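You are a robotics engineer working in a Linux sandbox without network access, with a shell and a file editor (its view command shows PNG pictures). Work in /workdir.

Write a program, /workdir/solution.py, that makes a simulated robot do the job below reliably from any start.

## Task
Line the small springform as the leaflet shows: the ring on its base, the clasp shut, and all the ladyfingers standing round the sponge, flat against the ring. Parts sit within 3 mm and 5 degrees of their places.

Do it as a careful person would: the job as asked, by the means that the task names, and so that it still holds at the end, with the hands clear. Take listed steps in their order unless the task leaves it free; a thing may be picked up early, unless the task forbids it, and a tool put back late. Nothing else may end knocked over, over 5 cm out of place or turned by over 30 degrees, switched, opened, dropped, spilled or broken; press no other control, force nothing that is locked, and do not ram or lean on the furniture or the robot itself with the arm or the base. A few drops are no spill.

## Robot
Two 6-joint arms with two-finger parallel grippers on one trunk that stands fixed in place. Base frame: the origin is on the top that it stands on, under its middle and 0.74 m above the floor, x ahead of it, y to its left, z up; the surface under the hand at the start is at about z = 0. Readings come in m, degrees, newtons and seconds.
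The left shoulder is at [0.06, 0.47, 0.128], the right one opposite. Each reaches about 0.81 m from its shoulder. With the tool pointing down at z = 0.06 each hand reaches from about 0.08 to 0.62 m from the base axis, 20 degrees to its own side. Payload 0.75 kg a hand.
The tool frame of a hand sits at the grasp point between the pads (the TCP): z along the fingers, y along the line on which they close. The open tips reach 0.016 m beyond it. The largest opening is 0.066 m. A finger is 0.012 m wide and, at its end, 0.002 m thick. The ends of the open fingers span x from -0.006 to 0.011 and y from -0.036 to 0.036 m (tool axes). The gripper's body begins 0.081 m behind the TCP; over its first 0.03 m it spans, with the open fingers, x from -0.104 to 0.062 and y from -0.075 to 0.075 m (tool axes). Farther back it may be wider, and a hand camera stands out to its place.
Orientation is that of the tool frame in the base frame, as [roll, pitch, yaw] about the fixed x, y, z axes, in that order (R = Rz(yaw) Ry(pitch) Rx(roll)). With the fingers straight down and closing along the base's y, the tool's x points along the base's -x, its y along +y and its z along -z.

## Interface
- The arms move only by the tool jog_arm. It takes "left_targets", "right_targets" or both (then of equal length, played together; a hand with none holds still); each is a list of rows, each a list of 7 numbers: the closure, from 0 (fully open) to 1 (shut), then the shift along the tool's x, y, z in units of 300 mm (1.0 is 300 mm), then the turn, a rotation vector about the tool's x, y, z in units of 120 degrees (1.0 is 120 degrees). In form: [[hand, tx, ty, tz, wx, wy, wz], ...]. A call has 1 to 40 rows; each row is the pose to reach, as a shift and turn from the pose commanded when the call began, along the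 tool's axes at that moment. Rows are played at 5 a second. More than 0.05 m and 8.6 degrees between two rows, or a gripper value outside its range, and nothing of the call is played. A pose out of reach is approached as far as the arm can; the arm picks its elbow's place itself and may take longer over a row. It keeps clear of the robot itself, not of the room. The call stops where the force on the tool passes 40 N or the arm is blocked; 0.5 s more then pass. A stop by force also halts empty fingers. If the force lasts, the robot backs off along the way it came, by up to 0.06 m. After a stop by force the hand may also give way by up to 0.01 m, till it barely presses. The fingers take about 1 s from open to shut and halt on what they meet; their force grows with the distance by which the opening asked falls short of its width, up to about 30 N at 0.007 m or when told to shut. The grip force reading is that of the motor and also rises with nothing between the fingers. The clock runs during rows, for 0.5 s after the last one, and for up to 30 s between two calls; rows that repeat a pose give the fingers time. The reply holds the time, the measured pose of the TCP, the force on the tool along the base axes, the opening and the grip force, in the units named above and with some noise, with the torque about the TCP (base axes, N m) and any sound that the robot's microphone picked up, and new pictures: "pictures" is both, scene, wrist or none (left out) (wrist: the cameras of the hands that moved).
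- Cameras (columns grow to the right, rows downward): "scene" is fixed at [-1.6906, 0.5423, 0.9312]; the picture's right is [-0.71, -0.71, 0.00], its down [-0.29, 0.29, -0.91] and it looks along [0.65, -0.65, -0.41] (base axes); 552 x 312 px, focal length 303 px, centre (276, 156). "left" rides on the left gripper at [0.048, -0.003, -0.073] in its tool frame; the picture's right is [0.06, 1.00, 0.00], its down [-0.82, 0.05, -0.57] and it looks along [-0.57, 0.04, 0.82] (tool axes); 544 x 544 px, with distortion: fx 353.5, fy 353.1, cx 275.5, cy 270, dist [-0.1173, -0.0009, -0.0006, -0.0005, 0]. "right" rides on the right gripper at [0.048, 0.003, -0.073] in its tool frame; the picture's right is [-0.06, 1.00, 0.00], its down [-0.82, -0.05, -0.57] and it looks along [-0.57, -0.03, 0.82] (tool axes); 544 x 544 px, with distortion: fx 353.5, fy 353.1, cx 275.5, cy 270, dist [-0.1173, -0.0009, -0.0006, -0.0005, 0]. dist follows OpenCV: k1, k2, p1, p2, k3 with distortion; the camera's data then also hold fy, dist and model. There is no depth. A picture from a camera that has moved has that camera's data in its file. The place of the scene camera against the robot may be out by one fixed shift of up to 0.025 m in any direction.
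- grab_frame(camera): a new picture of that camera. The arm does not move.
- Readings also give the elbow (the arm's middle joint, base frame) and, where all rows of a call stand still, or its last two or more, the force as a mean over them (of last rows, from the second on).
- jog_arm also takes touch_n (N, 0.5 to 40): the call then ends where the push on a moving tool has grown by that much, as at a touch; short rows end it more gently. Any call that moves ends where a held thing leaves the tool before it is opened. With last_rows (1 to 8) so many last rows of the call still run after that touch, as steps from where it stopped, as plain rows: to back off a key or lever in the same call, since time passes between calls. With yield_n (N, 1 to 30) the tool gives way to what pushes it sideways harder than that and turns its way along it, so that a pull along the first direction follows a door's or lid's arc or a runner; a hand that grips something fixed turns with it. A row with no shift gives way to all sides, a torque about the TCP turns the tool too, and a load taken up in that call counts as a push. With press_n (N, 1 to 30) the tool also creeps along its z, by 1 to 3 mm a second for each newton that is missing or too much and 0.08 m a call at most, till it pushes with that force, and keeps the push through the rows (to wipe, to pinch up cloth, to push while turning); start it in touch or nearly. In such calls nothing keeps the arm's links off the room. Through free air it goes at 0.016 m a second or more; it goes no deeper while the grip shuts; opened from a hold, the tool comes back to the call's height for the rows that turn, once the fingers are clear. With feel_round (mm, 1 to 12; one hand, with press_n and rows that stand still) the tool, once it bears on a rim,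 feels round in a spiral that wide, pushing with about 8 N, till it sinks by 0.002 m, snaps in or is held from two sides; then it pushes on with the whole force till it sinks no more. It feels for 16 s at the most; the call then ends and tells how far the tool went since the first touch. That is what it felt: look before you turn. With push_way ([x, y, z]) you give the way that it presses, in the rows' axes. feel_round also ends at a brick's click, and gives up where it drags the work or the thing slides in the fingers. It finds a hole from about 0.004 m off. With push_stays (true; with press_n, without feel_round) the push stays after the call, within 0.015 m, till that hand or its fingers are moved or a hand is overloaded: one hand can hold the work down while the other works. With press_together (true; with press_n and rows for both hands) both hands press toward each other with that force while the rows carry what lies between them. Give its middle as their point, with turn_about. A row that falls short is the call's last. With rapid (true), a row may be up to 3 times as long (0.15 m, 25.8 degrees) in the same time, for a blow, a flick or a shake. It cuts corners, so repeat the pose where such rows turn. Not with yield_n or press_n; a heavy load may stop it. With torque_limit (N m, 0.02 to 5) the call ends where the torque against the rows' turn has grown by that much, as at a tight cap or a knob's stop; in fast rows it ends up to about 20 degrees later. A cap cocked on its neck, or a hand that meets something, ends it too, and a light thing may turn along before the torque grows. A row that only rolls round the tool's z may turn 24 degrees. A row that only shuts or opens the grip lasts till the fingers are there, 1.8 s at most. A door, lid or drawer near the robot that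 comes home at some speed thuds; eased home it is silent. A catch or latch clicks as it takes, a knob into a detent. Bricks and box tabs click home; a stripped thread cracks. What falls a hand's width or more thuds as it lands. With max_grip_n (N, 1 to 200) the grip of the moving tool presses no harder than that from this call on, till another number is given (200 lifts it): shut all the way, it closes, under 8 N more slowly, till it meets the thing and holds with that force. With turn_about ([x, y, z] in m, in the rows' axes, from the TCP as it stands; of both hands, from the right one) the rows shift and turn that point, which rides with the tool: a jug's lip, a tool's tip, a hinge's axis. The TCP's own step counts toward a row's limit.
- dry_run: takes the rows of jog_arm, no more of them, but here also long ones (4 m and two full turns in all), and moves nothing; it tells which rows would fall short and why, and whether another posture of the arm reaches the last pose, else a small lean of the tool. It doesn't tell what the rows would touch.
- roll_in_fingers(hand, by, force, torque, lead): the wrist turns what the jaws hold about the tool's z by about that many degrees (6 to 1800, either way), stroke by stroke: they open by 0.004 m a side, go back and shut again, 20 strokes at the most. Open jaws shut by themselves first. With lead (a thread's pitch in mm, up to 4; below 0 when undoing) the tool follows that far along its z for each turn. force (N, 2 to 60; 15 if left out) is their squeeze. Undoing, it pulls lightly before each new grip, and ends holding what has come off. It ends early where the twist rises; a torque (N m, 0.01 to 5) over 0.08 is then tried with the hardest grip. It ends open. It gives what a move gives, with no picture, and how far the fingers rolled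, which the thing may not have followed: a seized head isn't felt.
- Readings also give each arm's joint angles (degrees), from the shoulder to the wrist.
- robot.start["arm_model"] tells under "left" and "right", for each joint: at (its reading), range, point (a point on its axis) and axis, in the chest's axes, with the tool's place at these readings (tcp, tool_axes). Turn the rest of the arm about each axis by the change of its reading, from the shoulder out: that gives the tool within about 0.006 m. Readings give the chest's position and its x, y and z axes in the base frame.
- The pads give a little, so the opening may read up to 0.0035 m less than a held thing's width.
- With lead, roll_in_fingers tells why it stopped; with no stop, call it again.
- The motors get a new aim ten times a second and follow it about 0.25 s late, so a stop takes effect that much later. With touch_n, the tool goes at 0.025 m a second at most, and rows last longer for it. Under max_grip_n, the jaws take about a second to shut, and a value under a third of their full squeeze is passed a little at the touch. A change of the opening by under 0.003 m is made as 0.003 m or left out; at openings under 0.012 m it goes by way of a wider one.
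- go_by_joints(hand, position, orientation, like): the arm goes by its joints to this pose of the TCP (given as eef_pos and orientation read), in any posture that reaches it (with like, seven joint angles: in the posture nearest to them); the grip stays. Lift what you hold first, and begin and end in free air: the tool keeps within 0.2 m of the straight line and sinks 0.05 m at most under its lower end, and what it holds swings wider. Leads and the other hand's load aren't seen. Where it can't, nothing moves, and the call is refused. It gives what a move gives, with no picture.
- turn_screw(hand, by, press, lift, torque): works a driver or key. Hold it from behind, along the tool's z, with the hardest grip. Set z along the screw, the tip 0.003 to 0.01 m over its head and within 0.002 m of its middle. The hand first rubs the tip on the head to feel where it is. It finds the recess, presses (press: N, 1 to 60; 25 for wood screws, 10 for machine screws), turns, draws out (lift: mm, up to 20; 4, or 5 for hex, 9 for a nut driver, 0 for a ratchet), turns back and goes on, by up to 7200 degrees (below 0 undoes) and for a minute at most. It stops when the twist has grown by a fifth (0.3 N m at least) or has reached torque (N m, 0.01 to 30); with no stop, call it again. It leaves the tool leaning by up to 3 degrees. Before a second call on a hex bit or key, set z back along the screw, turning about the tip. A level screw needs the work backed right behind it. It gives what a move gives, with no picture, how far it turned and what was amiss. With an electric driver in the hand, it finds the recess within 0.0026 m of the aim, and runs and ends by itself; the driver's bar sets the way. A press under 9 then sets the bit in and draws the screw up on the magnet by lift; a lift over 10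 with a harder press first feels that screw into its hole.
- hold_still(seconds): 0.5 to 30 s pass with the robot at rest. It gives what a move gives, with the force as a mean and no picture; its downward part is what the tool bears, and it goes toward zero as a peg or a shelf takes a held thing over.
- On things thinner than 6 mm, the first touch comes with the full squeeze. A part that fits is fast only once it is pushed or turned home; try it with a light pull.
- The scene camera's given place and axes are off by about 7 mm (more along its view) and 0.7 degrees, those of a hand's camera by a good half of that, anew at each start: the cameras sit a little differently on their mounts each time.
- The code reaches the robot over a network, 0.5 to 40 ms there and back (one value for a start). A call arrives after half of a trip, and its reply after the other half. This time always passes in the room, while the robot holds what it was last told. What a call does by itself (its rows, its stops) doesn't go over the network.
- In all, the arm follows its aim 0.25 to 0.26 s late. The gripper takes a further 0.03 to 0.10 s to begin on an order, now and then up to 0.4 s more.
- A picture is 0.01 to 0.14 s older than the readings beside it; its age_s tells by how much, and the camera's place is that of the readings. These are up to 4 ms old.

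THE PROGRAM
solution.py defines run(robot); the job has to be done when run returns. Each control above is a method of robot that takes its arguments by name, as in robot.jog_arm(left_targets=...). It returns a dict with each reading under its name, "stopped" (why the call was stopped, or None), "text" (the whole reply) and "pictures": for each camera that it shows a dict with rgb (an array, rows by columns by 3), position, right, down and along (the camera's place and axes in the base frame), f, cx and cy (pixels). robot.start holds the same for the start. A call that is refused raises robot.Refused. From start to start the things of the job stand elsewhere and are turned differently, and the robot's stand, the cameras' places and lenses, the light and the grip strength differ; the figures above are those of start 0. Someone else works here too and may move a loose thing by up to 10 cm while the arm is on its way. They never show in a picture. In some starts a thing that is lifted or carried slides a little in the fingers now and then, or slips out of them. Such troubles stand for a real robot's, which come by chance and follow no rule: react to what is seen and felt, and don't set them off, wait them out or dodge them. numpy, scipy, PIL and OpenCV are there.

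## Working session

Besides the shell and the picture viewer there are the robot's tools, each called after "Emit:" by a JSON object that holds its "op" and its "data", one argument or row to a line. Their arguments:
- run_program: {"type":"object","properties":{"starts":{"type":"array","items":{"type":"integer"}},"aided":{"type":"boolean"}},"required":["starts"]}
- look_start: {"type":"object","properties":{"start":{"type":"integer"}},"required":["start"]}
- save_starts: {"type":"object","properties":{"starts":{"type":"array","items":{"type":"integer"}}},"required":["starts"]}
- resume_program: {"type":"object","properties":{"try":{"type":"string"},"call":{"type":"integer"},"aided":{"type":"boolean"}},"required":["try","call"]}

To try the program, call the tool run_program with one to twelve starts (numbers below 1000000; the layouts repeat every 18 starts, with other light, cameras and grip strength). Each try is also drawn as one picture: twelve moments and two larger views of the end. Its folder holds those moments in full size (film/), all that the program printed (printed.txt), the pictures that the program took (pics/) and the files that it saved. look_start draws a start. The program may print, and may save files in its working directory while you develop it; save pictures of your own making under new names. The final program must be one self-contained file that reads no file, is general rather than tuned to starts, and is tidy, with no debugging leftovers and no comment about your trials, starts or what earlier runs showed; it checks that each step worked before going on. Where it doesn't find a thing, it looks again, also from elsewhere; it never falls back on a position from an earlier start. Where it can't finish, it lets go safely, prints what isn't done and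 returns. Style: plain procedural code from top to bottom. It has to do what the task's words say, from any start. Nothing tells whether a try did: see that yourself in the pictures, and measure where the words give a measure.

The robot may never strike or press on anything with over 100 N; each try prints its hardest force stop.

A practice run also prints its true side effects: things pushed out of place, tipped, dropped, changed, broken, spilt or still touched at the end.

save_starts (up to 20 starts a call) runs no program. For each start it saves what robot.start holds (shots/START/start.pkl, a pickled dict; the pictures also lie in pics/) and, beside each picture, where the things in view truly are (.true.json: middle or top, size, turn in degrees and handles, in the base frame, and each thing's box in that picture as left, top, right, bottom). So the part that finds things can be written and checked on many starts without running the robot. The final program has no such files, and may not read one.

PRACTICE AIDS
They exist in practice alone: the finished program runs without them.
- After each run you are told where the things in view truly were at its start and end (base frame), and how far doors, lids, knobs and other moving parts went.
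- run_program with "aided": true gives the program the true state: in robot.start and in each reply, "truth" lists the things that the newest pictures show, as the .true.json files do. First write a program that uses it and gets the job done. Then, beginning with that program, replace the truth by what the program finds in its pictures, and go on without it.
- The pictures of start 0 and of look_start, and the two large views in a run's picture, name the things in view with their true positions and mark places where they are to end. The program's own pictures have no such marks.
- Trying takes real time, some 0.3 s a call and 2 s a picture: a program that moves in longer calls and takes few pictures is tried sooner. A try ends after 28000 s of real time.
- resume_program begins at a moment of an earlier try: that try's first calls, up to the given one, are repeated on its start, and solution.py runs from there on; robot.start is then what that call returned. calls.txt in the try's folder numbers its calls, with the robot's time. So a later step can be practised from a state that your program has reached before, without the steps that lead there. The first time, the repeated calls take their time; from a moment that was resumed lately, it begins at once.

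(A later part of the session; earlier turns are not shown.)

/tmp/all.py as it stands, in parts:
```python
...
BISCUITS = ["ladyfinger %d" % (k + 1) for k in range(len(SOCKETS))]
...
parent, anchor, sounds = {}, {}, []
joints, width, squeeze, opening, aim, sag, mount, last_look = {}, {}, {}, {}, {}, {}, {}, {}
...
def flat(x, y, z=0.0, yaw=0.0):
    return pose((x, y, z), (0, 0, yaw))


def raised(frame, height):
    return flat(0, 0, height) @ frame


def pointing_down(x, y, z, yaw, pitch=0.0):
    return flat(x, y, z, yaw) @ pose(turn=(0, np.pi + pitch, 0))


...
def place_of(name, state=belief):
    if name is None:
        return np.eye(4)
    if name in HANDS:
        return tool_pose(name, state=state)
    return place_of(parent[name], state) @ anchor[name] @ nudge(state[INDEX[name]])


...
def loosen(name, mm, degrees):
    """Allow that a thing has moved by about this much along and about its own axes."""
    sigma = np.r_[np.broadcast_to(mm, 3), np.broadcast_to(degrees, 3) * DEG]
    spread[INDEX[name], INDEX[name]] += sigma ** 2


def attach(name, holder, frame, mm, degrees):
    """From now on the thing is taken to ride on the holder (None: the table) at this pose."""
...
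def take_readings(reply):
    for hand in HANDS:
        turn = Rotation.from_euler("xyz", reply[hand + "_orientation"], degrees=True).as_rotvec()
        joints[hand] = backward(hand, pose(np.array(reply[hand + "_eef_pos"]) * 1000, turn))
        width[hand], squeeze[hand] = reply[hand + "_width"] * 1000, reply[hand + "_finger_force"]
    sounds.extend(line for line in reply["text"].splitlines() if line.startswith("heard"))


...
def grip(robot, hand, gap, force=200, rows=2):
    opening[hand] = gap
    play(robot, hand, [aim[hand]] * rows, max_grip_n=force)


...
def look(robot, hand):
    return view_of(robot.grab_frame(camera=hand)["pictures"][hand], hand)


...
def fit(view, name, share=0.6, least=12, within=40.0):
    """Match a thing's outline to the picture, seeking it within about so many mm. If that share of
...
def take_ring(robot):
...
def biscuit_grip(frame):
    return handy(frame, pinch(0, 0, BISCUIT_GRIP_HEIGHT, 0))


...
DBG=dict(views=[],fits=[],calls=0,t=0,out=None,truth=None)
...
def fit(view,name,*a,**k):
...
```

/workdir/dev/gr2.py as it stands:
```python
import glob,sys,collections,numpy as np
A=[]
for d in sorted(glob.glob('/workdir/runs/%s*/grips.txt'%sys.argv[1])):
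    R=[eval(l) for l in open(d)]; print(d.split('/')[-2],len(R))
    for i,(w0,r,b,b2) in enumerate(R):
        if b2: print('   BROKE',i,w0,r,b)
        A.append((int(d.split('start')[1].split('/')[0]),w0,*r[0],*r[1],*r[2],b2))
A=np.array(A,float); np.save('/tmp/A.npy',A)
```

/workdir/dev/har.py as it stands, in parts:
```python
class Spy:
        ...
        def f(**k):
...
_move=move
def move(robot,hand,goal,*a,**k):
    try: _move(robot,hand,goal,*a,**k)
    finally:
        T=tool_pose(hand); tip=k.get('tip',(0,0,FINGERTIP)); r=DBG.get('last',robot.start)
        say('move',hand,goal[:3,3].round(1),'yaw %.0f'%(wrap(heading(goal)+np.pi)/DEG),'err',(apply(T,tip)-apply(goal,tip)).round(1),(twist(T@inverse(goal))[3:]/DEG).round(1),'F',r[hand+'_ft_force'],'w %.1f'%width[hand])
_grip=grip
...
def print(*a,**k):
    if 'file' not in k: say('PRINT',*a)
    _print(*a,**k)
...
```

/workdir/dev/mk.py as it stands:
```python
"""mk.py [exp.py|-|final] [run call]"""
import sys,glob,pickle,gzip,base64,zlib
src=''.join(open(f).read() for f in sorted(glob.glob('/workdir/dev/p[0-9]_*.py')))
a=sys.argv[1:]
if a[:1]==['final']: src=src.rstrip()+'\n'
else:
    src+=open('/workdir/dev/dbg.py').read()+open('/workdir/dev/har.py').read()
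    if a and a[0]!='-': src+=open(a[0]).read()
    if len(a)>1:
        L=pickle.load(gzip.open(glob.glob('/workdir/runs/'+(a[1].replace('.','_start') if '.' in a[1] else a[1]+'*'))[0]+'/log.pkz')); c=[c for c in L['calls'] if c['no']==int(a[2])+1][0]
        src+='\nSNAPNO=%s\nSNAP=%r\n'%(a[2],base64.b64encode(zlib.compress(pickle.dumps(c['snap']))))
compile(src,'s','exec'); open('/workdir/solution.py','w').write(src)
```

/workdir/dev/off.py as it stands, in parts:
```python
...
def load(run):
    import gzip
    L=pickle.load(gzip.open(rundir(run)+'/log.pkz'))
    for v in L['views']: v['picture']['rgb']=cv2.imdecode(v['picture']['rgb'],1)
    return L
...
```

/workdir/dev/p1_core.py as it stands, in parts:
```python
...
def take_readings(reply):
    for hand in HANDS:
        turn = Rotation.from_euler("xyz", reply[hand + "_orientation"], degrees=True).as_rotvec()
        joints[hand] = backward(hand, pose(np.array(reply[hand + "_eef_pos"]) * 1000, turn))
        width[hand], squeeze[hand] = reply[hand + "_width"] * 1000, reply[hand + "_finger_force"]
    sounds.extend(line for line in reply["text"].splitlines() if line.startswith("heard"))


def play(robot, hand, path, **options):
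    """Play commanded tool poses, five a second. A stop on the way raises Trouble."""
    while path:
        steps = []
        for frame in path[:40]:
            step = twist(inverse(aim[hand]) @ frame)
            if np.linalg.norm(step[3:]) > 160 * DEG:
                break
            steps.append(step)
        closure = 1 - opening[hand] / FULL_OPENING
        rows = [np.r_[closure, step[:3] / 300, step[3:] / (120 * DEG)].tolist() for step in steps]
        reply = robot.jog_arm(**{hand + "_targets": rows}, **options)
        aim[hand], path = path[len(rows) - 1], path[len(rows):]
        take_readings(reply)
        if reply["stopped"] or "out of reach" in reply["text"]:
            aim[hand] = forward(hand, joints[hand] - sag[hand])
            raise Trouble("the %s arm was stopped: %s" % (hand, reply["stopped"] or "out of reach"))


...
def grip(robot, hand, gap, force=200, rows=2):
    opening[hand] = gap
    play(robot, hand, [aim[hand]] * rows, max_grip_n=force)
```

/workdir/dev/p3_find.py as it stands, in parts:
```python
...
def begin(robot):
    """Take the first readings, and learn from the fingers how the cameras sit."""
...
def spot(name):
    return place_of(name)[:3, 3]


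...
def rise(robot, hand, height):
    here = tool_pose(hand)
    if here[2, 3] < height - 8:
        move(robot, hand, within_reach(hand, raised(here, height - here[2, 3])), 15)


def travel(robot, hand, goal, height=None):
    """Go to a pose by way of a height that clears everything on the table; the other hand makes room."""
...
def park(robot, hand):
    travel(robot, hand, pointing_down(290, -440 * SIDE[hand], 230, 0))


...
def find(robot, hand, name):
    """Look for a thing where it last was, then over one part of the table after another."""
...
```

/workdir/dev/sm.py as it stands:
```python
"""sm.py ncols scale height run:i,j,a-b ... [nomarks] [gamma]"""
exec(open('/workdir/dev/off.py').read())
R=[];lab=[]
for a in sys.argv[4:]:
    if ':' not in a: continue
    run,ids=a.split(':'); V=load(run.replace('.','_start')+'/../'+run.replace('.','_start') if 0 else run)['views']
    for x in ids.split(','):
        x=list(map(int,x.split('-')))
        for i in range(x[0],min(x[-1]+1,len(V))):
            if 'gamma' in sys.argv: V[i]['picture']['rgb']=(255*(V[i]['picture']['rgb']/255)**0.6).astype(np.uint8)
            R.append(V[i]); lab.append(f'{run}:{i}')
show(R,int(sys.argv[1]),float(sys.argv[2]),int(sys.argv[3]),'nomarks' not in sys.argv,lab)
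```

```bash
cd /workdir/dev; grep -n heard ../runs/026_start14/say.txt | cut -c1-100; python3 - <<'E'
import numpy as np
A=np.load('/tmp/A.npy')
# 0 start,1 w0,2 ask1,3 200,4 r1,5 f1,6 t1,7 ask2,8 F,9 r2,10 f2,11 t2,12 r3,13 f3,14 broke
for s in (14,13,9,8):
  print('start',s)
  for F in (5,7,8,9):
    for lo,hi in ((9,10.55),(10.55,10.95),(10.95,12.5)):
        B=A[(A[:,0]==s)&(A[:,8]==F)&(A[:,4]>lo)&(A[:,4]<=hi)]; B=B[np.argsort(B[:,7])]
        if len(B): print(' F%d r<%.1f:'%(F,hi),*['%s%.0f%s%s'%('%.1f:'%b[7] if b[7] else 'Z',b[13],'~' if abs(b[10]-b[13])>3 or abs(b[9]-b[12])>0.5 else '','!!' if b[14] else '') for b in B])
E
```

```text
31:[c326 v10 t354] !! None ['heard: crash']
start 14
 F5 r<10.6: 6.3:10 6.5:0 7.4:0~ 8.3:0~ 8.7:0
 F5 r<10.9: Z7 Z7 Z5 Z5 Z1 6.3:7 6.6:0 6.8:4 7.2:0 7.3:0 7.4:0 7.5:0 7.6:0 7.9:0 7.9:0 8.0:0 8.1:0 8.6:0
 F5 r<12.5: Z5 Z0 6.4:6 6.8:6 6.9:7 7.3:0 7.5:7 7.5:0 7.8:5 7.9:7 8.0:5 8.2:4 8.5:12~ 8.7:0~
 F7 r<10.6: Z10 Z9 Z10 Z10 7.0:12~ 7.7:0~
 F7 r<10.9: Z7 Z8 Z4 Z4 6.5:0 6.6:0 6.7:0 6.7:0 6.7:0 7.2:0 7.2:0 7.3:0~ 7.5:0~ 7.7:0~ 7.8:12 7.9:0~ 8.4:0~ 8.5:0~
 F7 r<12.5: Z6 6.4:7 6.6:0 7.2:7 7.8:0 8.0:0 8.2:0 8.2:12~ 8.4:0~ 8.5:11 8.5:0~ 8.5:4
 F8 r<10.6: Z10 Z11 6.5:12 6.7:10 6.7:10 6.9:10 7.1:0 7.3:6 7.6:0 7.6:12 8.1:9~
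 F8 r<10.9: Z7 Z4 Z3 Z7 Z5 Z2 Z4 Z0 Z0 6.3:0 6.5:0 6.5:0 6.6:7 6.9:12 6.9:0 6.9:0~ 6.9:12 7.1:0~ 7.2:10 7.2:0~ 7.3:12 7.4:0 7.5:0~ 7.5:0~ 7.8:0 7.8:0 7.8:0 7.9:12 7.9:0~ 8.0:0~ 8.2:0 8.4:4~ 8.5:12 8.6:0 8.7:0
 F8 r<12.5: Z13 Z7 Z13 Z13 Z13 Z1 Z1 Z0 Z0 Z2 Z1 6.3:0 6.3:13 6.5:0 6.6:13 6.8:0 7.2:13 7.2:13 7.3:0 7.3:0~ 7.6:0 7.7:0~ 7.8:11 7.8:0~ 7.8:12~ 7.9:0 7.9:0~ 8.0:0 8.0:0 8.1:4~ 8.3:0~ 8.4:0 8.5:0
 F9 r<10.6: Z10 Z9 Z13 Z13 6.8:0 7.0:12 7.4:0
 F9 r<10.9: Z5 Z2 Z4 Z0 Z2 6.5:13 6.5:0 6.8:0 6.9:0 7.0:0 7.0:0 7.2:0~ 7.6:11 7.6:10 7.7:0~ 7.8:0~ 8.2:10 8.2:0 8.3:0 8.4:0 8.5:0
 F9 r<12.5: Z13 Z13 Z14 Z13 Z0 Z0 6.3:0 6.5:0 6.6:0 6.7:0 6.7:0 7.1:11 7.4:0 7.8:11 7.8:12 8.0:0 8.2:0~ 8.3:12~ 8.5:0 8.7:0
start 13
 F5 r<10.6: 6.8:13 6.9:13 6.9:6 7.0:12 7.0:12 8.3:13 8.3:14 8.3:15 8.3:9~
 F5 r<10.9: 6.8:9 7.5:6~ 7.8:9 7.9:6!! 8.0:9
 F5 r<12.5: Z7 Z7~ Z6!! Z6!! Z6 Z6!! Z6!! Z6!! 7.0:5!! 7.2:5 7.2:7 7.6:5 8.0:7 8.1:6 8.1:6~ 8.3:5~ 8.3:4~!! 8.7:18~!! 8.7:27!!
 F7 r<10.6: Z13 6.8:11 7.6:9 7.8:4 7.9:13~ 7.9:0 8.2:14 8.3:14 8.5:13
 F7 r<10.9: Z9 Z9 Z9 6.6:9 6.6:8 7.2:8 7.4:18 7.5:9 7.5:9 7.8:8 8.7:0~
 F7 r<12.5: Z8 Z8 6.4:8 6.5:8 6.6:8 6.6:6 6.8:8 6.9:7 7.0:8 7.1:7 7.5:8 7.5:6 7.6:7 7.6:7 7.6:7 7.6:8 7.7:7 8.0:7 8.0:7 8.2:15~ 8.4:0 8.4:5 8.4:15 8.6:0 8.7:5
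 F8 r<10.6: Z13 Z13 6.5:6 6.6:12 6.6:12 7.0:7 7.0:15 7.1:8 7.1:8 7.4:6 7.4:14 7.5:11 7.7:15~ 8.0:14 8.2:14~ 8.3:14 8.3:6
 F8 r<10.9: Z9 6.3:8 6.5:9 6.5:9 6.6:8 6.8:10 6.9:8 7.0:9 7.0:9 7.2:9 7.8:15~ 7.9:15 8.1:12~ 8.6:0~!!
 F8 r<12.5: Z8 Z6 Z8 Z7 Z7 Z8 6.5:8 6.5:7 6.6:8 6.6:7 6.7:6 6.7:7 6.7:8 6.9:7 7.2:8 7.3:8 7.4:9 7.4:6 7.4:8 7.5:8 7.6:7 7.7:8 7.8:8 7.8:15 7.8:16 7.9:5 7.9:13 7.9:10~ 8.0:0 8.1:0 8.2:14 8.2:14 8.3:15~ 8.4:4 8.5:0~ 8.6:0
 F9 r<10.6: Z7 Z12 6.9:14 7.9:13 8.2:6
 F9 r<10.9: Z9 Z8 Z9 6.3:8 6.4:8 6.5:8 7.0:9 7.1:8
 F9 r<12.5: Z7 Z8 Z7 Z17 6.4:8 6.4:17 6.7:7 6.8:8 6.8:8 7.0:8 7.4:17 7.4:11 7.7:17 8.0:16~ 8.0:0 8.3:9 8.4:0 8.5:13 8.6:13 8.6:0~!! 8.6:0~ 8.7:0~
start 9
 F5 r<10.6: 6.6:13
 F5 r<10.9: Z5!! 7.5:12 7.6:3 7.7:9 8.3:12 8.5:3
 F5 r<12.5: Z7~ Z6!! Z6!! 6.5:6 6.7:6 6.7:6~ 7.0:0!! 7.1:6 7.3:5!! 7.4:6 7.5:1!! 7.7:6~!! 7.7:6 7.9:6!! 8.0:6 8.6:27~!! 8.6:27!!
 F7 r<10.6: Z12 Z6 6.6:12 7.4:9 8.4:13
 F7 r<10.9: Z9 6.4:9 6.6:8 7.1:10 7.3:8 7.8:10 8.0:13~
 F7 r<12.5: Z7 Z7 Z5 Z7 Z8 Z8 Z7 6.4:7 6.6:7 6.8:7 6.8:8 6.8:7 7.7:8 7.7:7 7.8:7 7.8:8 7.9:7 8.4:0~ 8.6:15~!!
 F8 r<10.6: 6.5:12 6.5:12 6.9:9 7.2:0 7.3:14 7.6:8 7.7:13 7.7:14 7.8:6 8.2:13 8.3:13
 F8 r<10.9: Z8 Z9 Z11 Z8 6.4:12 6.5:8 6.7:9 6.7:9 6.9:10 7.0:10 7.0:10 7.0:8 7.0:8 7.2:8 7.3:8 7.5:8 7.5:8 7.5:8 7.7:7 7.9:14 8.2:13~ 8.2:15 8.5:15
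 F8 r<12.5: Z8 Z7 Z7 Z8 Z8 Z8 Z5 Z6 6.7:7 6.9:5 7.1:8 7.2:8 7.4:7 7.7:6 7.8:13 7.8:6 7.8:14~ 7.9:13 7.9:0~ 8.0:10 8.1:5 8.1:0~ 8.4:2~
 F9 r<10.6: Z7 7.2:7 8.1:14
 F9 r<10.9: Z12 Z9 Z9 6.8:9 6.9:9 7.4:14 8.2:0~ 8.7:4~
 F9 r<12.5: Z17 Z7 Z16 Z8 Z8 Z7 Z8 6.3:17 6.7:8 6.9:8 7.0:8 7.1:17 7.3:8 7.5:13~ 7.7:0~ 7.7:17 8.0:13~ 8.0:16 8.3:14 8.7:27~!!
start 8
 F5 r<10.6: Z15 6.3:15 8.0:15
 F5 r<12.5: Z7!! Z7 7.0:7!! 8.6:0!!
 F7 r<10.6: 6.6:6
 F7 r<10.9: Z12 Z11 Z7!! 7.6:11
 F7 r<12.5: Z26!! 7.4:9 7.5:9 7.6:10 7.8:6~!! 8.2:4~!!
 F8 r<10.6: Z15 Z15 6.7:14 8.4:0 8.5:0
 F8 r<10.9: Z11
 F8 r<12.5: Z10 Z10 Z10 6.3:9 6.5:10 6.6:10 6.8:10 7.3:9 7.5:10 7.5:9 7.5:10 7.7:9 7.9:0!! 8.0:7!! 8.3:18
 F9 r<10.6: 6.9:15 7.0:17!! 7.3:0
 F9 r<10.9: 6.5:11 7.2:11
 F9 r<12.5: Z9 Z10 Z10 Z10 6.6:10 6.7:9 6.8:9 7.0:9 7.2:11 7.7:7~!! 8.1:5~!!
```

```bash
cd /workdir/dev; sed -n 27,36p ../runs/026_start14/say.txt | cut -c1-150; for s in 1 7 8 9 10 11 12 13 14 15; do echo $s $(grep -h "grip left (0" ../runs/024_start$s/say.txt | sed 's/.* w \([0-9.]*\) f \([0-9.]*\).*/\1:\2/'); done; for s in 0 3 4 5 6; do echo $s $(grep -h "grip left (0" ../runs/022_start$s/say.txt | sed 's/.* w \([0-9.]*\) f \([0-9.]*\).*/\1:\2/'); done; python3 - <<'E'
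import numpy as np
A=np.load('/tmp/A.npy'); B=A[A[:,0]==14]
for b in B[74:80]: print(b[1:])
B=B[:75]
for F in (5,7,8,9): print(F,*['%.1f>%.1f:%.1f/%.0f[%.1f]'%(b[4],b[7],b[12],b[13],b[11]) for b in B[np.argsort(B[:,4])] if b[8]==F and b[7]<7.5])
E
```

```text
[c323 v9 t351]   fit rack OK n237 q0.84 chi2 d0.7 (367.7 -216.2 0.0 yaw -65.6 lean 0.0) 
[c323 v9 t351]   fit ladyfinger 1 FAIL n57 q0.28 chi1 d0.0 (-90.4 -28.8 52.1 yaw 90.4 lean 0.6) rack
[c325 v10 t353]   fit rack OK n223 q0.79 chi1 d0.4 (368.1 -216.8 0.0 yaw -65.5 lean 0.0) 
[c325 v10 t353]   fit ladyfinger 1 FAIL n72 q0.31 chi0 d0.0 (-90.4 -28.8 52.1 yaw 90.4 lean 0.6) rack
[c326 v10 t354] !! None ['heard: crash']
[c427 v10 t466] move right [ 308.4 -147.6  135. ] yaw 25 err [-1.3 -0.6 -1.6] [-0.5  0.6 -0. ] F [-0.6, -0.2, -3.9] w 26.2
[c428 v10 t467] move right [ 308.4 -144.8  133. ] yaw 25 err [0.7 0.5 0.3] [ 0.4 -0.3  0.3] F [7.2, 8.9, 0.4] w 26.2
[c429 v11 t467]   fit rack OK n236 q0.83 chi0 d0.3 (368.1 -216.8 0.0 yaw -65.4 lean 0.0) 
[c429 v11 t467]   fit ladyfinger 1 FAIL n57 q0.32 chi4 d0.0 (-90.4 -28.8 52.1 yaw 90.4 lean 0.6) rack
[c431 v12 t469]   fit rack OK n226 q0.79 chi1 d0.6 (368.5 -217.0 0.0 yaw -65.4 lean 0.0) 
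1 2.1:32.9 20.7:32.9 2.1:33.0
7 2.5:32.0 20.5:32.0 2.5:32.0
8 2.6:33.0 20.7:32.7 2.7:33.0
9 3.0:27.2 20.5:27.4 3.0:27.1
10 3.0:33.3 20.5:33.2 2.8:32.8
11 3.0:33.1 3.0:32.6 3.0:33.1
12 3.0:30.2 20.7:29.4 2.3:30.0
13 3.2:27.2 21.0:26.8 2.4:26.9
14 2.6:20.8 21.1:20.2 2.9:20.7
15 3.1:32.5 20.5:33.2 2.7:33.0
0 3.2:30.0 20.5:30.1 2.7:30.0
3 3.0:33.2 20.5:33.0 2.2:33.1
4 3.0:33.4 20.5:33.2 2.3:33.1
5 3.0:33.1 20.7:33.3 2.6:32.9
6 3.0:32.9 20.5:33.2 2.6:32.8
[ 21.1   11.13 200.    10.9    0.     0.9    0.     8.     9.3    6.5
   1.     9.3    6.6    0.  ]
[2.02e+01 1.06e+01 2.00e+02 1.02e+01 1.00e-01 1.00e+00 8.65e+00 5.00e+00
 9.60e+00 0.00e+00 1.20e+00 9.60e+00 0.00e+00 0.00e+00]
[1.980e+01 1.104e+01 2.000e+02 1.060e+01 1.000e-01 9.000e-01 0.000e+00
 9.000e+00 0.000e+00 1.600e+00 1.000e+00 0.000e+00 1.700e+00 0.000e+00]
[1.980e+01 1.141e+01 2.000e+02 1.090e+01 1.000e-01 9.000e-01 6.960e+00
 9.000e+00 8.600e+00 0.000e+00 1.700e+00 8.600e+00 1.000e-01 0.000e+00]
[2.08e+01 1.08e+01 2.00e+02 1.06e+01 0.00e+00 9.00e-01 7.82e+00 8.00e+00
 8.60e+00 1.00e-01 1.20e+00 8.60e+00 1.00e-01 0.00e+00]
[1.950e+01 1.107e+01 2.000e+02 1.060e+01 0.000e+00 1.200e+00 7.600e+00
 5.000e+00 8.600e+00 1.000e-01 1.300e+00 8.600e+00 1.000e-01 0.000e+00]
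5 10.2>6.3:9.0/10[0.7] 10.9>6.8:9.3/4[1.5] 10.9>0.0:9.3/7[1.0] 10.9>0.0:9.3/7[1.0] 10.9>6.3:9.3/7[0.7] 10.9>0.0:9.3/5[1.5] 11.2>6.4:9.3/6[0.9] 11.2>6.9:9.3/7[0.7] 11.2>0.0:9.3/5[1.5] 11.2>6.8:9.3/6[0.9]
7 10.2>0.0:9.0/10[1.0] 10.2>0.0:9.0/9[0.9] 10.2>7.0:9.0/12[1.3] 10.9>0.0:9.3/7[1.0] 11.2>7.2:9.3/7[0.8] 11.2>6.4:9.3/7[0.9] 11.2>0.0:9.3/6[1.0]
8 10.2>6.5:9.0/12[1.3] 10.2>7.3:9.3/6[1.3] 10.2>6.7:9.0/10[1.3] 10.2>6.7:9.0/10[1.6] 10.2>6.9:9.0/10[1.0] 10.9>6.6:9.3/7[1.0] 10.9>6.9:9.0/12[1.4] 10.9>7.3:9.0/12[1.3] 10.9>6.9:9.0/12[1.7] 10.9>0.0:9.3/7[0.9] 10.9>7.2:9.0/10[1.3] 10.9>0.0:9.3/7[1.0] 11.2>0.0:9.0/13[0.9] 11.2>0.0:9.0/13[0.9] 11.2>7.2:9.0/13[1.0] 11.2>0.0:9.0/13[0.9] 11.2>6.3:9.0/13[0.9] 11.2>0.0:9.0/13[0.9] 11.2>0.0:9.3/7[0.9] 11.2>7.2:9.0/13[0.7] 11.5>6.6:9.0/13[1.0]
9 10.2>0.0:9.0/10[0.9] 10.2>0.0:9.0/9[1.2] 10.2>7.0:9.0/12[1.3] 10.9>6.5:9.0/13[0.9] 11.2>0.0:9.0/14[1.0] 11.2>0.0:9.0/13[1.0] 11.2>7.1:9.0/11[1.3] 11.2>0.0:9.0/13[1.0] 11.5>0.0:9.0/13[1.0]
```

```bash
cd /workdir/dev; cat > cl.py <<'E'
"""cl.py run a b: calls"""
import sys,pickle,gzip,numpy as np
L=pickle.load(gzip.open('/workdir/runs/%s/log.pkz'%sys.argv[1].replace('.','_start')))
for c in L['calls']:
    if int(sys.argv[2])<=c['no']<=int(sys.argv[3]) and 'r' in c and 'time' in c['r']:
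        r=c['r']; h='left' if 'left_targets' in c['k'] else 'right'; T=c['k'].get(h+'_targets')
        print(c['no'],c['n'],h,'rows',T and len(T),'gap %.1f'%(66*(1-T[0][0])) if T else '',c['k'].get('max_grip_n',''),'t',r['time'],(np.array(r[h+'_eef_pos'])*1e3).round(1),'F',r[h+'_ft_force'],'w %.1f'%(r[h+'_width']*1e3),r[h+'_finger_force'],[l[:60] for l in r['text'].split('\n') if not l.startswith(('time','left_','right_','chest'))])
E
python3 cl.py 026.14 318 327; python3 sm.py 3 0.9 544 026.14:8-10 nomarks
```

```text
318 jog_arm right rows 1 gap 0.0 8 t 346.1 [ 305.8 -137.2   83.2] F [1.1, 1.7, 2.7] w 9.3 6.5 ["right joints allow a turn about the tool's z of: [140.0, -20"]
319 hold_still right rows None   t 347.3 [ 305.8 -137.2   83.2] F [1.6, 1.6, 2.3] w 9.3 6.6 []
320 jog_arm right rows 1 gap 20.4 200 t 348.3 [ 306.  -137.4   83.2] F [0.0, 0.5, -0.3] w 20.2 0.1 ["right joints allow a turn about the tool's z of: [140.0, -20"]
321 jog_arm right rows 5 gap 26.0  t 349.8 [ 305.1 -138.6  134. ] F [0.5, 1.2, -5.4] w 26.2 0.0 ["right joints allow a turn about the tool's z of: [140.0, -20"]
322 jog_arm right rows 2 gap 26.0  t 350.8 [ 308.5 -136.4  133.2] F [6.1, 8.5, 1.2] w 26.2 0.1 ["right joints allow a turn about the tool's z of: [140.0, -20"]
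324 jog_arm right rows 6 gap 26.0  t 352.8 [ 309.7 -136.7  109.7] F [0.5, 1.1, 3.6] w 26.2 0.1 ["right joints allow a turn about the tool's z of: [140.0, -20"]
326 jog_arm right rows 4 gap 20.0  t 354.4 [ 309.5 -138.5   87.9] F [0.8, 0.1, 3.2] w 20.2 0.0 ["right joints allow a turn about the tool's z of: [140.0, -20", 'heard: crash']
327 jog_arm right rows 1 gap 10.6 200 t 355.4 [ 309.1 -138.9   86.8] F [0.8, 2.4, 2.7] w 10.2 0.1 ["right joints allow a turn about the tool's z of: [140.0, -20"]
```

View /workdir/pics/a.png

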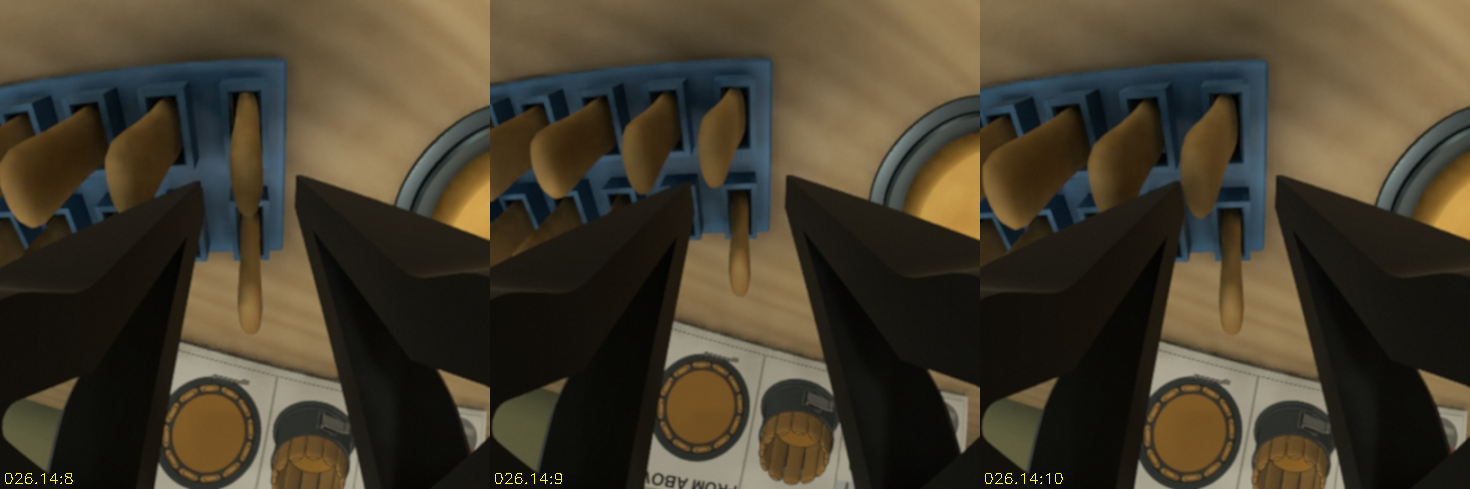

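```bash
cd /workdir/dev; cat > x9.py <<'E'

def experiment(robot):
    begin(robot); find(robot,'left','base'); take_ring(robot); full=squeeze['left']; attach('ring',None,place_of('ring'),1,1); grip(robot,'left',20); park(robot,'left')
    find(robot,'right','rack'); F=full/4
    left=list(BISCUITS); rng=np.random.default_rng(int(abs(spot('rack')[0])*100)); out=open('grips.txt','w')
    def g(gap,f,rows=1):
        t=DBG['t']
        try: _grip(robot,'right',gap,f,rows)
        except Trouble: pass
        return (round(float(gap),2),f,round(width['right'],2),squeeze['right'],round(DBG['t']-t,2))
    def goto(name):
        opening['right']=26; loosen('rack',(3,3,0),(0,0,2))
        travel(robot, "right", raised(biscuit_grip(place_of(name)), 45))
        for height in (22, 0):
            view = look(robot, "right"); fit(view, "rack",0.45)
            if not fit(view, name): return False
            opening['right']=26 if height else 20
            _move(robot, "right", raised(biscuit_grip(place_of(name)), height), 8)
        return True
    for name in BISCUITS:
        if not goto(name): continue
        for n in range(14):
            sounds.clear(); w0=round(width['right'],2)
            res=[g(11.0,200)]
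            res.append(g(0,F))
            take_readings(robot.hold_still(seconds=0.7)); res.append((round(width['right'],2),squeeze['right']))
            bad=bool(sounds); g(26,F)
            if n%2: g(20,F)
            out.write(repr((w0,res,bad,bool(sounds)))+'\n'); out.flush()
            if sounds:
                attach(name,None,flat(0,0,-200),1,1); break
    rise(robot,'right',135); travel(robot,'right',pointing_down(150,-700,230,-1.5)); look(robot,'right')
E
python3 mk.py x9.py
```

```text
(no output)
```

Emit:
{"op": "run_program", "data": {
  "starts": [8,14,16,17,13,11],
  "aided": true
}}

```text
start 8: the program ran to its end; ended at 864 s after 849 calls; force stops 0; side effects: none; picture: runs/027_start8/film.png
truly, at the start (base frame, m): small pan base middle [0.317, 0.089, 0.015], turned -138.0 degrees; small pan ring middle [0.27, 0.395, 0.026], turned -74.0 degrees; ladyfinger middle [0.362, -0.295, 0.052], turned -172.0 degrees; ladyfinger middle [0.357, -0.259, 0.052], turned -172.0 degrees; ladyfinger middle [0.352, -0.224, 0.052], turned -172.0 degrees; ladyfinger middle [0.346, -0.188, 0.052], turned -172.0 degrees; ladyfinger middle [0.341, -0.153, 0.052], turned -172.0 degrees; ladyfinger middle [0.336, -0.117, 0.052], turned -172.0 degrees; ladyfinger middle [0.307, -0.303, 0.052], turned -172.0 degrees; ladyfinger middle [0.301, -0.268, 0.052], turned -172.0 degrees; ladyfinger middle [0.296, -0.232, 0.052], turned -172.0 degrees; ladyfinger middle [0.291, -0.196, 0.052], turned -172.0 degrees; ladyfinger middle [0.286, -0.161, 0.052], turned -172.0 degrees; ladyfinger middle [0.28, -0.125, 0.052], turned -172.0 degrees; striped tea towel middle [0.37, -0.43, 0.023], its own corners [[0.37, -0.462, 0.001], [0.48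, -0.37, 0.009], [0.367, -0.375, 0.039], [0.214, -0.519, 0.001]], 21% lying open; springform leaflet middle [0.582, 0.024, 0.133], turned -84.0 degrees
truly, at the end (base frame, m): small pan base middle [0.317, 0.089, 0.015], turned -138.0 degrees; small pan ring middle [0.272, 0.395, 0.026], turned -76.0 degrees; small pan clasp middle [0.185, 0.359, 0.028], turned to 90.0 degrees (shut 0.0, open 90.0); striped tea towel middle [0.37, -0.43, 0.023], its own corners [[0.37, -0.462, 0.001], [0.48, -0.37, 0.009], [0.367, -0.375, 0.039], [0.214, -0.519, 0.001]], 21% lying open
truly, parts that move: small pan clasp turns from 0 (shut) to 90 (open) degrees: 90 at the start, 90 to 90 on the way, 90 at the end; cream bakery box right side turns from 90 (shut) to 0 (open) degrees: 0 at the start, 0 to 0 on the way, 0 at the end

start 14: the program ran to its end; ended at 889 s after 849 calls; force stops 0; side effects: none; picture: runs/027_start14/film.png
truly, at the start (base frame, m): small pan base middle [0.291, 0.027, 0.015], turned 145.0 degrees; small pan ring middle [0.223, 0.345, 0.026], turned -74.0 degrees; ladyfinger middle [0.437, -0.281, 0.052], turned -154.0 degrees; ladyfinger middle [0.421, -0.248, 0.052], turned -154.0 degrees; ladyfinger middle [0.406, -0.216, 0.052], turned -154.0 degrees; ladyfinger middle [0.39, -0.184, 0.052], turned -154.0 degrees; ladyfinger middle [0.374, -0.151, 0.052], turned -154.0 degrees; ladyfinger middle [0.358, -0.119, 0.052], turned -154.0 degrees; ladyfinger middle [0.387, -0.305, 0.052], turned -154.0 degrees; ladyfinger middle [0.371, -0.273, 0.052], turned -154.0 degrees; ladyfinger middle [0.355, -0.241, 0.052], turned -154.0 degrees; ladyfinger middle [0.339, -0.208, 0.052], turned -154.0 degrees;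 ladyfinger middle [0.324, -0.176, 0.052], turned -154.0 degrees; ladyfinger middle [0.308, -0.144, 0.052], turned -154.0 degrees; springform leaflet middle [0.597, 0.074, 0.133], turned -90.0 degrees; biscuit rack middle [0.373, -0.212, 0.015], turned -64.0 degrees
truly, at the end (base frame, m): small pan base middle [0.291, 0.027, 0.015], turned 145.0 degrees; small pan ring middle [0.224, 0.346, 0.026], turned -74.0 degrees; ladyfinger middle [0.439, -0.281, 0.052], turned -154.0 degrees; ladyfinger middle [0.422, -0.249, 0.052], turned -154.0 degrees; ladyfinger middle [0.406, -0.217, 0.052], turned -154.0 degrees; ladyfinger middle [0.39, -0.185, 0.052], turned -154.0 degrees; ladyfinger middle [0.374, -0.152, 0.052], turned -154.0 degrees; ladyfinger middle [0.36, -0.119, 0.052], turned -155.0 degrees; ladyfinger middle [0.387, -0.306, 0.052], turned -154.0 degrees; ladyfinger middle [0.372, -0.274, 0.052], turned -154.0 degrees; ladyfinger middle [0.355, -0.24, 0.052], turned -154.0 degrees; ladyfinger middle [0.339, -0.209, 0.052], turned -154.0 degrees; ladyfinger middle [0.323, -0.178, 0.052], turned -155.0 degrees; ladyfinger middle [0.308, -0.144, 0.052], turned -153.0 degrees; small pan clasp middle [0.138, 0.308, 0.028], turned to 90.0 degrees (shut 0.0, open 90.0); striped tea towel middle [0.37, -0.43, 0.023], its own corners [[0.37, -0.462, 0.001], [0.48, -0.37, 0.009], [0.367, -0.375, 0.039], [0.214, -0.519, 0.001]], 21% lying open
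truly, parts that move: small pan clasp turns from 0 (shut) to 90 (open) degrees: 90 at the start, 90 to 90 on the way, 90 at the end

start 16: the program ran to its end; ended at 870 s after 851 calls; force stops 0; side effects: none; picture: runs/027_start16/film.png
truly, at the start (base frame, m): small pan base middle [0.29, 0.042, 0.015], turned -177.0 degrees; small pan ring middle [0.306, 0.253, 0.026], turned -46.0 degrees; ladyfinger middle [0.402, -0.403, 0.052], turned -168.0 degrees; ladyfinger middle [0.395, -0.368, 0.052], turned -168.0 degrees; ladyfinger middle [0.388, -0.333, 0.052], turned -168.0 degrees; ladyfinger middle [0.38, -0.297, 0.052], turned -168.0 degrees; ladyfinger middle [0.373, -0.262, 0.052], turned -168.0 degrees; ladyfinger middle [0.366, -0.227, 0.052], turned -168.0 degrees; ladyfinger middle [0.347, -0.415, 0.052], turned -168.0 degrees; ladyfinger middle [0.34, -0.379, 0.052], turned -168.0 degrees; ladyfinger middle [0.333, -0.344, 0.052], turned -168.0 degrees; ladyfinger middle [0.326, -0.309, 0.052], turned -168.0 degrees; ladyfinger middle [0.318, -0.274, 0.052], turned -168.0 degrees; ladyfinger middle [0.311, -0.238, 0.052], turned -168.0 degrees; biscuit rack middle [0.357, -0.321, 0.015], turned -78.0 degrees; striped tea towel middle [0.37, -0.53, 0.023], its own corners [[0.37, -0.562, 0.001], [0.48, -0.47, 0.009], [0.367, -0.475, 0.039], [0.214, -0.619, 0.001]], 21% lying open
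truly, at the end (base frame, m): small pan base middle [0.29, 0.042, 0.015], turned -177.0 degrees; small pan ring middle [0.306, 0.253, 0.026], turned -46.0 degrees; ladyfinger middle [0.31, -0.24, 0.052], turned -169.0 degrees; small pan clasp middle [0.248, 0.179, 0.028], turned to 90.0 degrees (shut 0.0, open 90.0); striped tea towel middle [0.37, -0.53, 0.023], its own corners [[0.37, -0.562, 0.001], [0.48, -0.47, 0.009], [0.367, -0.475, 0.039], [0.214, -0.619, 0.001]], 21% lying open
truly, parts that move: small pan clasp turns from 0 (shut) to 90 (open) degrees: 90 at the start, 90 to 90 on the way, 90 at the end

start 17: the program ran to its end; ended at 845 s after 849 calls; force stops 0; side effects: none; picture: runs/027_start17/film.png
truly, at the start (base frame, m): small pan base middle [0.348, 0.061, 0.015], turned 143.0 degrees; small pan ring middle [0.324, 0.339, 0.026], turned -127.0 degrees; ladyfinger middle [0.308, -0.292, 0.052], turned 167.0 degrees; ladyfinger middle [0.316, -0.257, 0.052], turned 167.0 degrees; ladyfinger middle [0.324, -0.222, 0.052], turned 167.0 degrees; ladyfinger middle [0.332, -0.187, 0.052], turned 167.0 degrees; ladyfinger middle [0.34, -0.152, 0.052], turned 167.0 degrees; ladyfinger middle [0.348, -0.117, 0.052], turned 167.0 degrees; ladyfinger middle [0.253, -0.28, 0.052], turned 167.0 degrees; ladyfinger middle [0.261, -0.244, 0.052], turned 167.0 degrees; ladyfinger middle [0.269, -0.209, 0.052], turned 167.0 degrees; ladyfinger middle [0.278, -0.174, 0.052], turned 167.0 degrees; ladyfinger middle [0.286, -0.139, 0.052], turned 167.0 degrees; ladyfinger middle [0.294, -0.104, 0.052], turned 167.0 degrees; biscuit rack middle [0.301, -0.198, 0.015], turned -103.0 degrees; striped tea towel middle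 [0.37, -0.43, 0.023], its own corners [[0.37, -0.462, 0.001], [0.48, -0.37, 0.009], [0.367, -0.375, 0.039], [0.214, -0.519, 0.001]], 21% lying open
truly, at the end (base frame, m): small pan base middle [0.348, 0.061, 0.015], turned 143.0 degrees; small pan ring middle [0.32, 0.339, 0.026], turned -131.0 degrees; small pan clasp middle [0.24, 0.389, 0.028], turned to 90.0 degrees (shut 0.0, open 90.0); striped tea towel middle [0.37, -0.43, 0.023], its own corners [[0.37, -0.462, 0.001], [0.48, -0.37, 0.009], [0.367, -0.375, 0.039], [0.214, -0.519, 0.001]], 21% lying open
truly, parts that move: small pan clasp turns from 0 (shut) to 90 (open) degrees: 90 at the start, 90 to 90 on the way, 90 at the end

start 13: the program ran to its end; ended at 851 s after 850 calls; force stops 0; side effects: none; picture: runs/027_start13/film.png
truly, at the start (base frame, m): small pan base middle [0.287, 0.147, 0.015], turned -97.0 degrees; small pan ring middle [0.331, 0.391, 0.026], turned -114.0 degrees; ladyfinger middle [0.309, -0.295, 0.052], turned 174.0 degrees; ladyfinger middle [0.313, -0.259, 0.052], turned 174.0 degrees; ladyfinger middle [0.317, -0.223, 0.052], turned 174.0 degrees; ladyfinger middle [0.321, -0.187, 0.052], turned 174.0 degrees; ladyfinger middle [0.325, -0.152, 0.052], turned 174.0 degrees; ladyfinger middle [0.329, -0.116, 0.052], turned 174.0 degrees; ladyfinger middle [0.254, -0.289, 0.052], turned 174.0 degrees; ladyfinger middle [0.258, -0.253, 0.052], turned 174.0 degrees; ladyfinger middle [0.262, -0.217, 0.052], turned 174.0 degrees; ladyfinger middle [0.266, -0.181, 0.052], turned 174.0 degrees; ladyfinger middle [0.27, -0.145, 0.052], turned 174.0 degrees; ladyfinger middle [0.273, -0.11, 0.052], turned 174.0 degrees; springform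 leaflet middle [0.538, 0.035, 0.133], turned -106.0 degrees; biscuit rack middle [0.291, -0.202, 0.015], turned -96.0 degrees
truly, at the end (base frame, m): small pan base middle [0.287, 0.147, 0.015], turned -97.0 degrees; small pan ring middle [0.334, 0.391, 0.026], turned -112.0 degrees; ladyfinger middle [0.308, -0.296, 0.052], turned 174.0 degrees; ladyfinger middle [0.313, -0.26, 0.052], turned 174.0 degrees; ladyfinger middle [0.316, -0.225, 0.052], turned 174.0 degrees; ladyfinger middle [0.32, -0.188, 0.052], turned 174.0 degrees; ladyfinger middle [0.325, -0.153, 0.052], turned 174.0 degrees; ladyfinger middle [0.328, -0.117, 0.052], turned 174.0 degrees; ladyfinger middle [0.253, -0.29, 0.052], turned 174.0 degrees; ladyfinger middle [0.257, -0.254, 0.052], turned 174.0 degrees; ladyfinger middle [0.262, -0.219, 0.052], turned 174.0 degrees; ladyfinger middle [0.265, -0.183, 0.052], turned 174.0 degrees; ladyfinger middle [0.27, -0.146, 0.052], turned 174.0 degrees; ladyfinger middle [0.274, -0.111, 0.052], turned 174.0 degrees; striped tea towel middle [0.37, -0.43, 0.023], its own corners [[0.37, -0.462, 0.001], [0.48, -0.37, 0.009], [0.367, -0.375, 0.039], [0.214, -0.519, 0.001]], 21% lying open
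truly, parts that move: small pan clasp turns from 0 (shut) to 90 (open) degrees: 90 at the start, 90 to 90 on the way, 90 at the end

start 11: the program ran to its end; ended at 846 s after 849 calls; force stops 0; side effects: none; picture: runs/027_start11/film.png
truly, at the start (base frame, m): small pan base middle [0.33, 0.039, 0.015], turned 135.0 degrees; small pan ring middle [0.285, 0.294, 0.026], turned -160.0 degrees; ladyfinger middle [0.328, -0.301, 0.052], turned -178.0 degrees; ladyfinger middle [0.327, -0.265, 0.052], turned -178.0 degrees; ladyfinger middle [0.325, -0.229, 0.052], turned -178.0 degrees; ladyfinger middle [0.324, -0.193, 0.052], turned -178.0 degrees; ladyfinger middle [0.322, -0.157, 0.052], turned -178.0 degrees; ladyfinger middle [0.321, -0.121, 0.052], turned -178.0 degrees; ladyfinger middle [0.272, -0.303, 0.052], turned -178.0 degrees; ladyfinger middle [0.271, -0.267, 0.052], turned -178.0 degrees; ladyfinger middle [0.269, -0.231, 0.052], turned -178.0 degrees; ladyfinger middle [0.268, -0.195, 0.052], turned -178.0 degrees; ladyfinger middle [0.266, -0.159, 0.052], turned -178.0 degrees; ladyfinger middle [0.265, -0.123, 0.052], turned -178.0 degrees; biscuit rack middle [0.297, -0.212, 0.015], turned -88.0 degrees; springform leaflet middle [0.581, 0.107, 0.133], turned -91.0 degrees
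truly, at the end (base frame, m): small pan base middle [0.33, 0.039, 0.015], turned 135.0 degrees; small pan ring middle [0.283, 0.292, 0.026], turned -160.0 degrees; ladyfinger middle [0.327, -0.301, 0.052], turned -177.0 degrees; ladyfinger middle [0.326, -0.266, 0.052], turned -178.0 degrees; ladyfinger middle [0.325, -0.231, 0.052], turned -177.0 degrees; ladyfinger middle [0.323, -0.195, 0.052], turned -177.0 degrees; ladyfinger middle [0.322, -0.159, 0.052], turned -177.0 degrees; ladyfinger middle [0.319, -0.122, 0.052], turned -177.0 degrees; ladyfinger middle [0.272, -0.305, 0.052], turned -177.0 degrees; ladyfinger middle [0.27, -0.268, 0.052], turned -177.0 degrees; ladyfinger middle [0.269, -0.233, 0.052], turned -178.0 degrees; ladyfinger middle [0.267, -0.197, 0.052], turned -178.0 degrees; ladyfinger middle [0.266, -0.161, 0.052], turned -179.0 degrees; ladyfinger middle [0.265, -0.125, 0.052], turned -177.0 degrees; striped tea towel middle [0.37, -0.43, 0.023], its own corners [[0.37, -0.462, 0.001], [0.48, -0.37, 0.009], [0.367, -0.375, 0.039], [0.214, -0.519, 0.001]], 21% lying open
truly, parts that move: small pan clasp turns from 0 (shut) to 90 (open) degrees: 90 at the start, 90 to 90 on the way, 90 at the end
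```

```bash
cd /workdir/dev; python3 gr2.py 027; python3 - <<'E'
import numpy as np
A=np.load('/tmp/A.npy')
for s in np.unique(A[:,0]):
    B=A[A[:,0]==s]; print(int(s),'F %.1f'%B[0,8],*['%.1f(n%d):%.0f..%.0f'%(r,(B[:,4]==r).sum(),B[B[:,4]==r][:,13].min(),B[B[:,4]==r][:,13].max()) for r in np.unique(B[:,4])], 'unsettled',((abs(B[:,10]-B[:,13])>3)|(abs(B[:,9]-B[:,12])>0.5)).sum(),'t',B[:,11].min(),B[:,11].max())
E
grep -h "lever" ../runs/027*/say.txt | cut -c1-120; python3 sm.py 4 0.7 460 027.8:3,4 027.16:3,4 027.17:4,8 027.14:4,8
```

```text
027_start11 168
027_start13 168
027_start14 168
027_start16 168
027_start17 168
027_start8 168
8 F 8.3 10.7(n12):11..12 10.9(n3):12..12 11.1(n130):9..10 11.2(n23):8..10 unsettled 0 t 0.7 1.4
11 F 8.3 10.4(n2):13..13 10.6(n18):11..13 10.8(n10):11..12 11.0(n75):9..11 11.2(n55):8..10 11.4(n7):7..8 11.6(n1):7..7 unsettled 0 t 0.7 1.3
13 F 6.8 10.5(n7):10..11 10.9(n15):8..10 11.2(n127):6..8 11.5(n19):6..8 unsettled 0 t 0.7 1.4
14 F 5.2 10.6(n20):8..9 10.9(n6):6..8 11.2(n95):5..7 11.5(n47):5..6 unsettled 0 t 0.7 1.3
16 F 8.3 10.6(n14):11..14 10.9(n30):9..12 11.2(n110):8..11 11.5(n14):7..8 unsettled 0 t 0.7 1.4
17 F 6.5 10.6(n2):11..11 10.9(n8):8..9 11.2(n142):6..8 11.5(n16):6..7 unsettled 0 t 0.7 1.4
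[c6 v4 t7]   fit lever OK n32 q1.00 chi1 d0.2 (12.0 -67.7 28.0 yaw -89.8 lean 0.0) ring
[c7 v4 t9]   fit lever OK n32 q1.00 chi1 d0.3 (12.0 -67.7 28.0 yaw -90.2 lean 0.0) ring
[c6 v4 t7]   fit lever OK n32 q0.84 chi0 d0.3 (12.0 -67.6 28.0 yaw -90.1 lean 0.0) ring
[c6 v4 t9]   fit lever unseen 12
[c8 v5 t12]   fit lever OK n32 q0.78 chi0 d0.2 (12.0 -67.6 28.0 yaw -90.2 lean 0.0) ring
[c6 v4 t6]   fit lever OK n32 q0.91 chi1 d0.3 (12.0 -67.7 28.0 yaw -90.5 lean 0.0) ring
[c6 v4 t6]   fit lever OK n32 q1.00 chi2 d0.9 (12.0 -67.7 28.0 yaw -90.2 lean 0.0) ring
```

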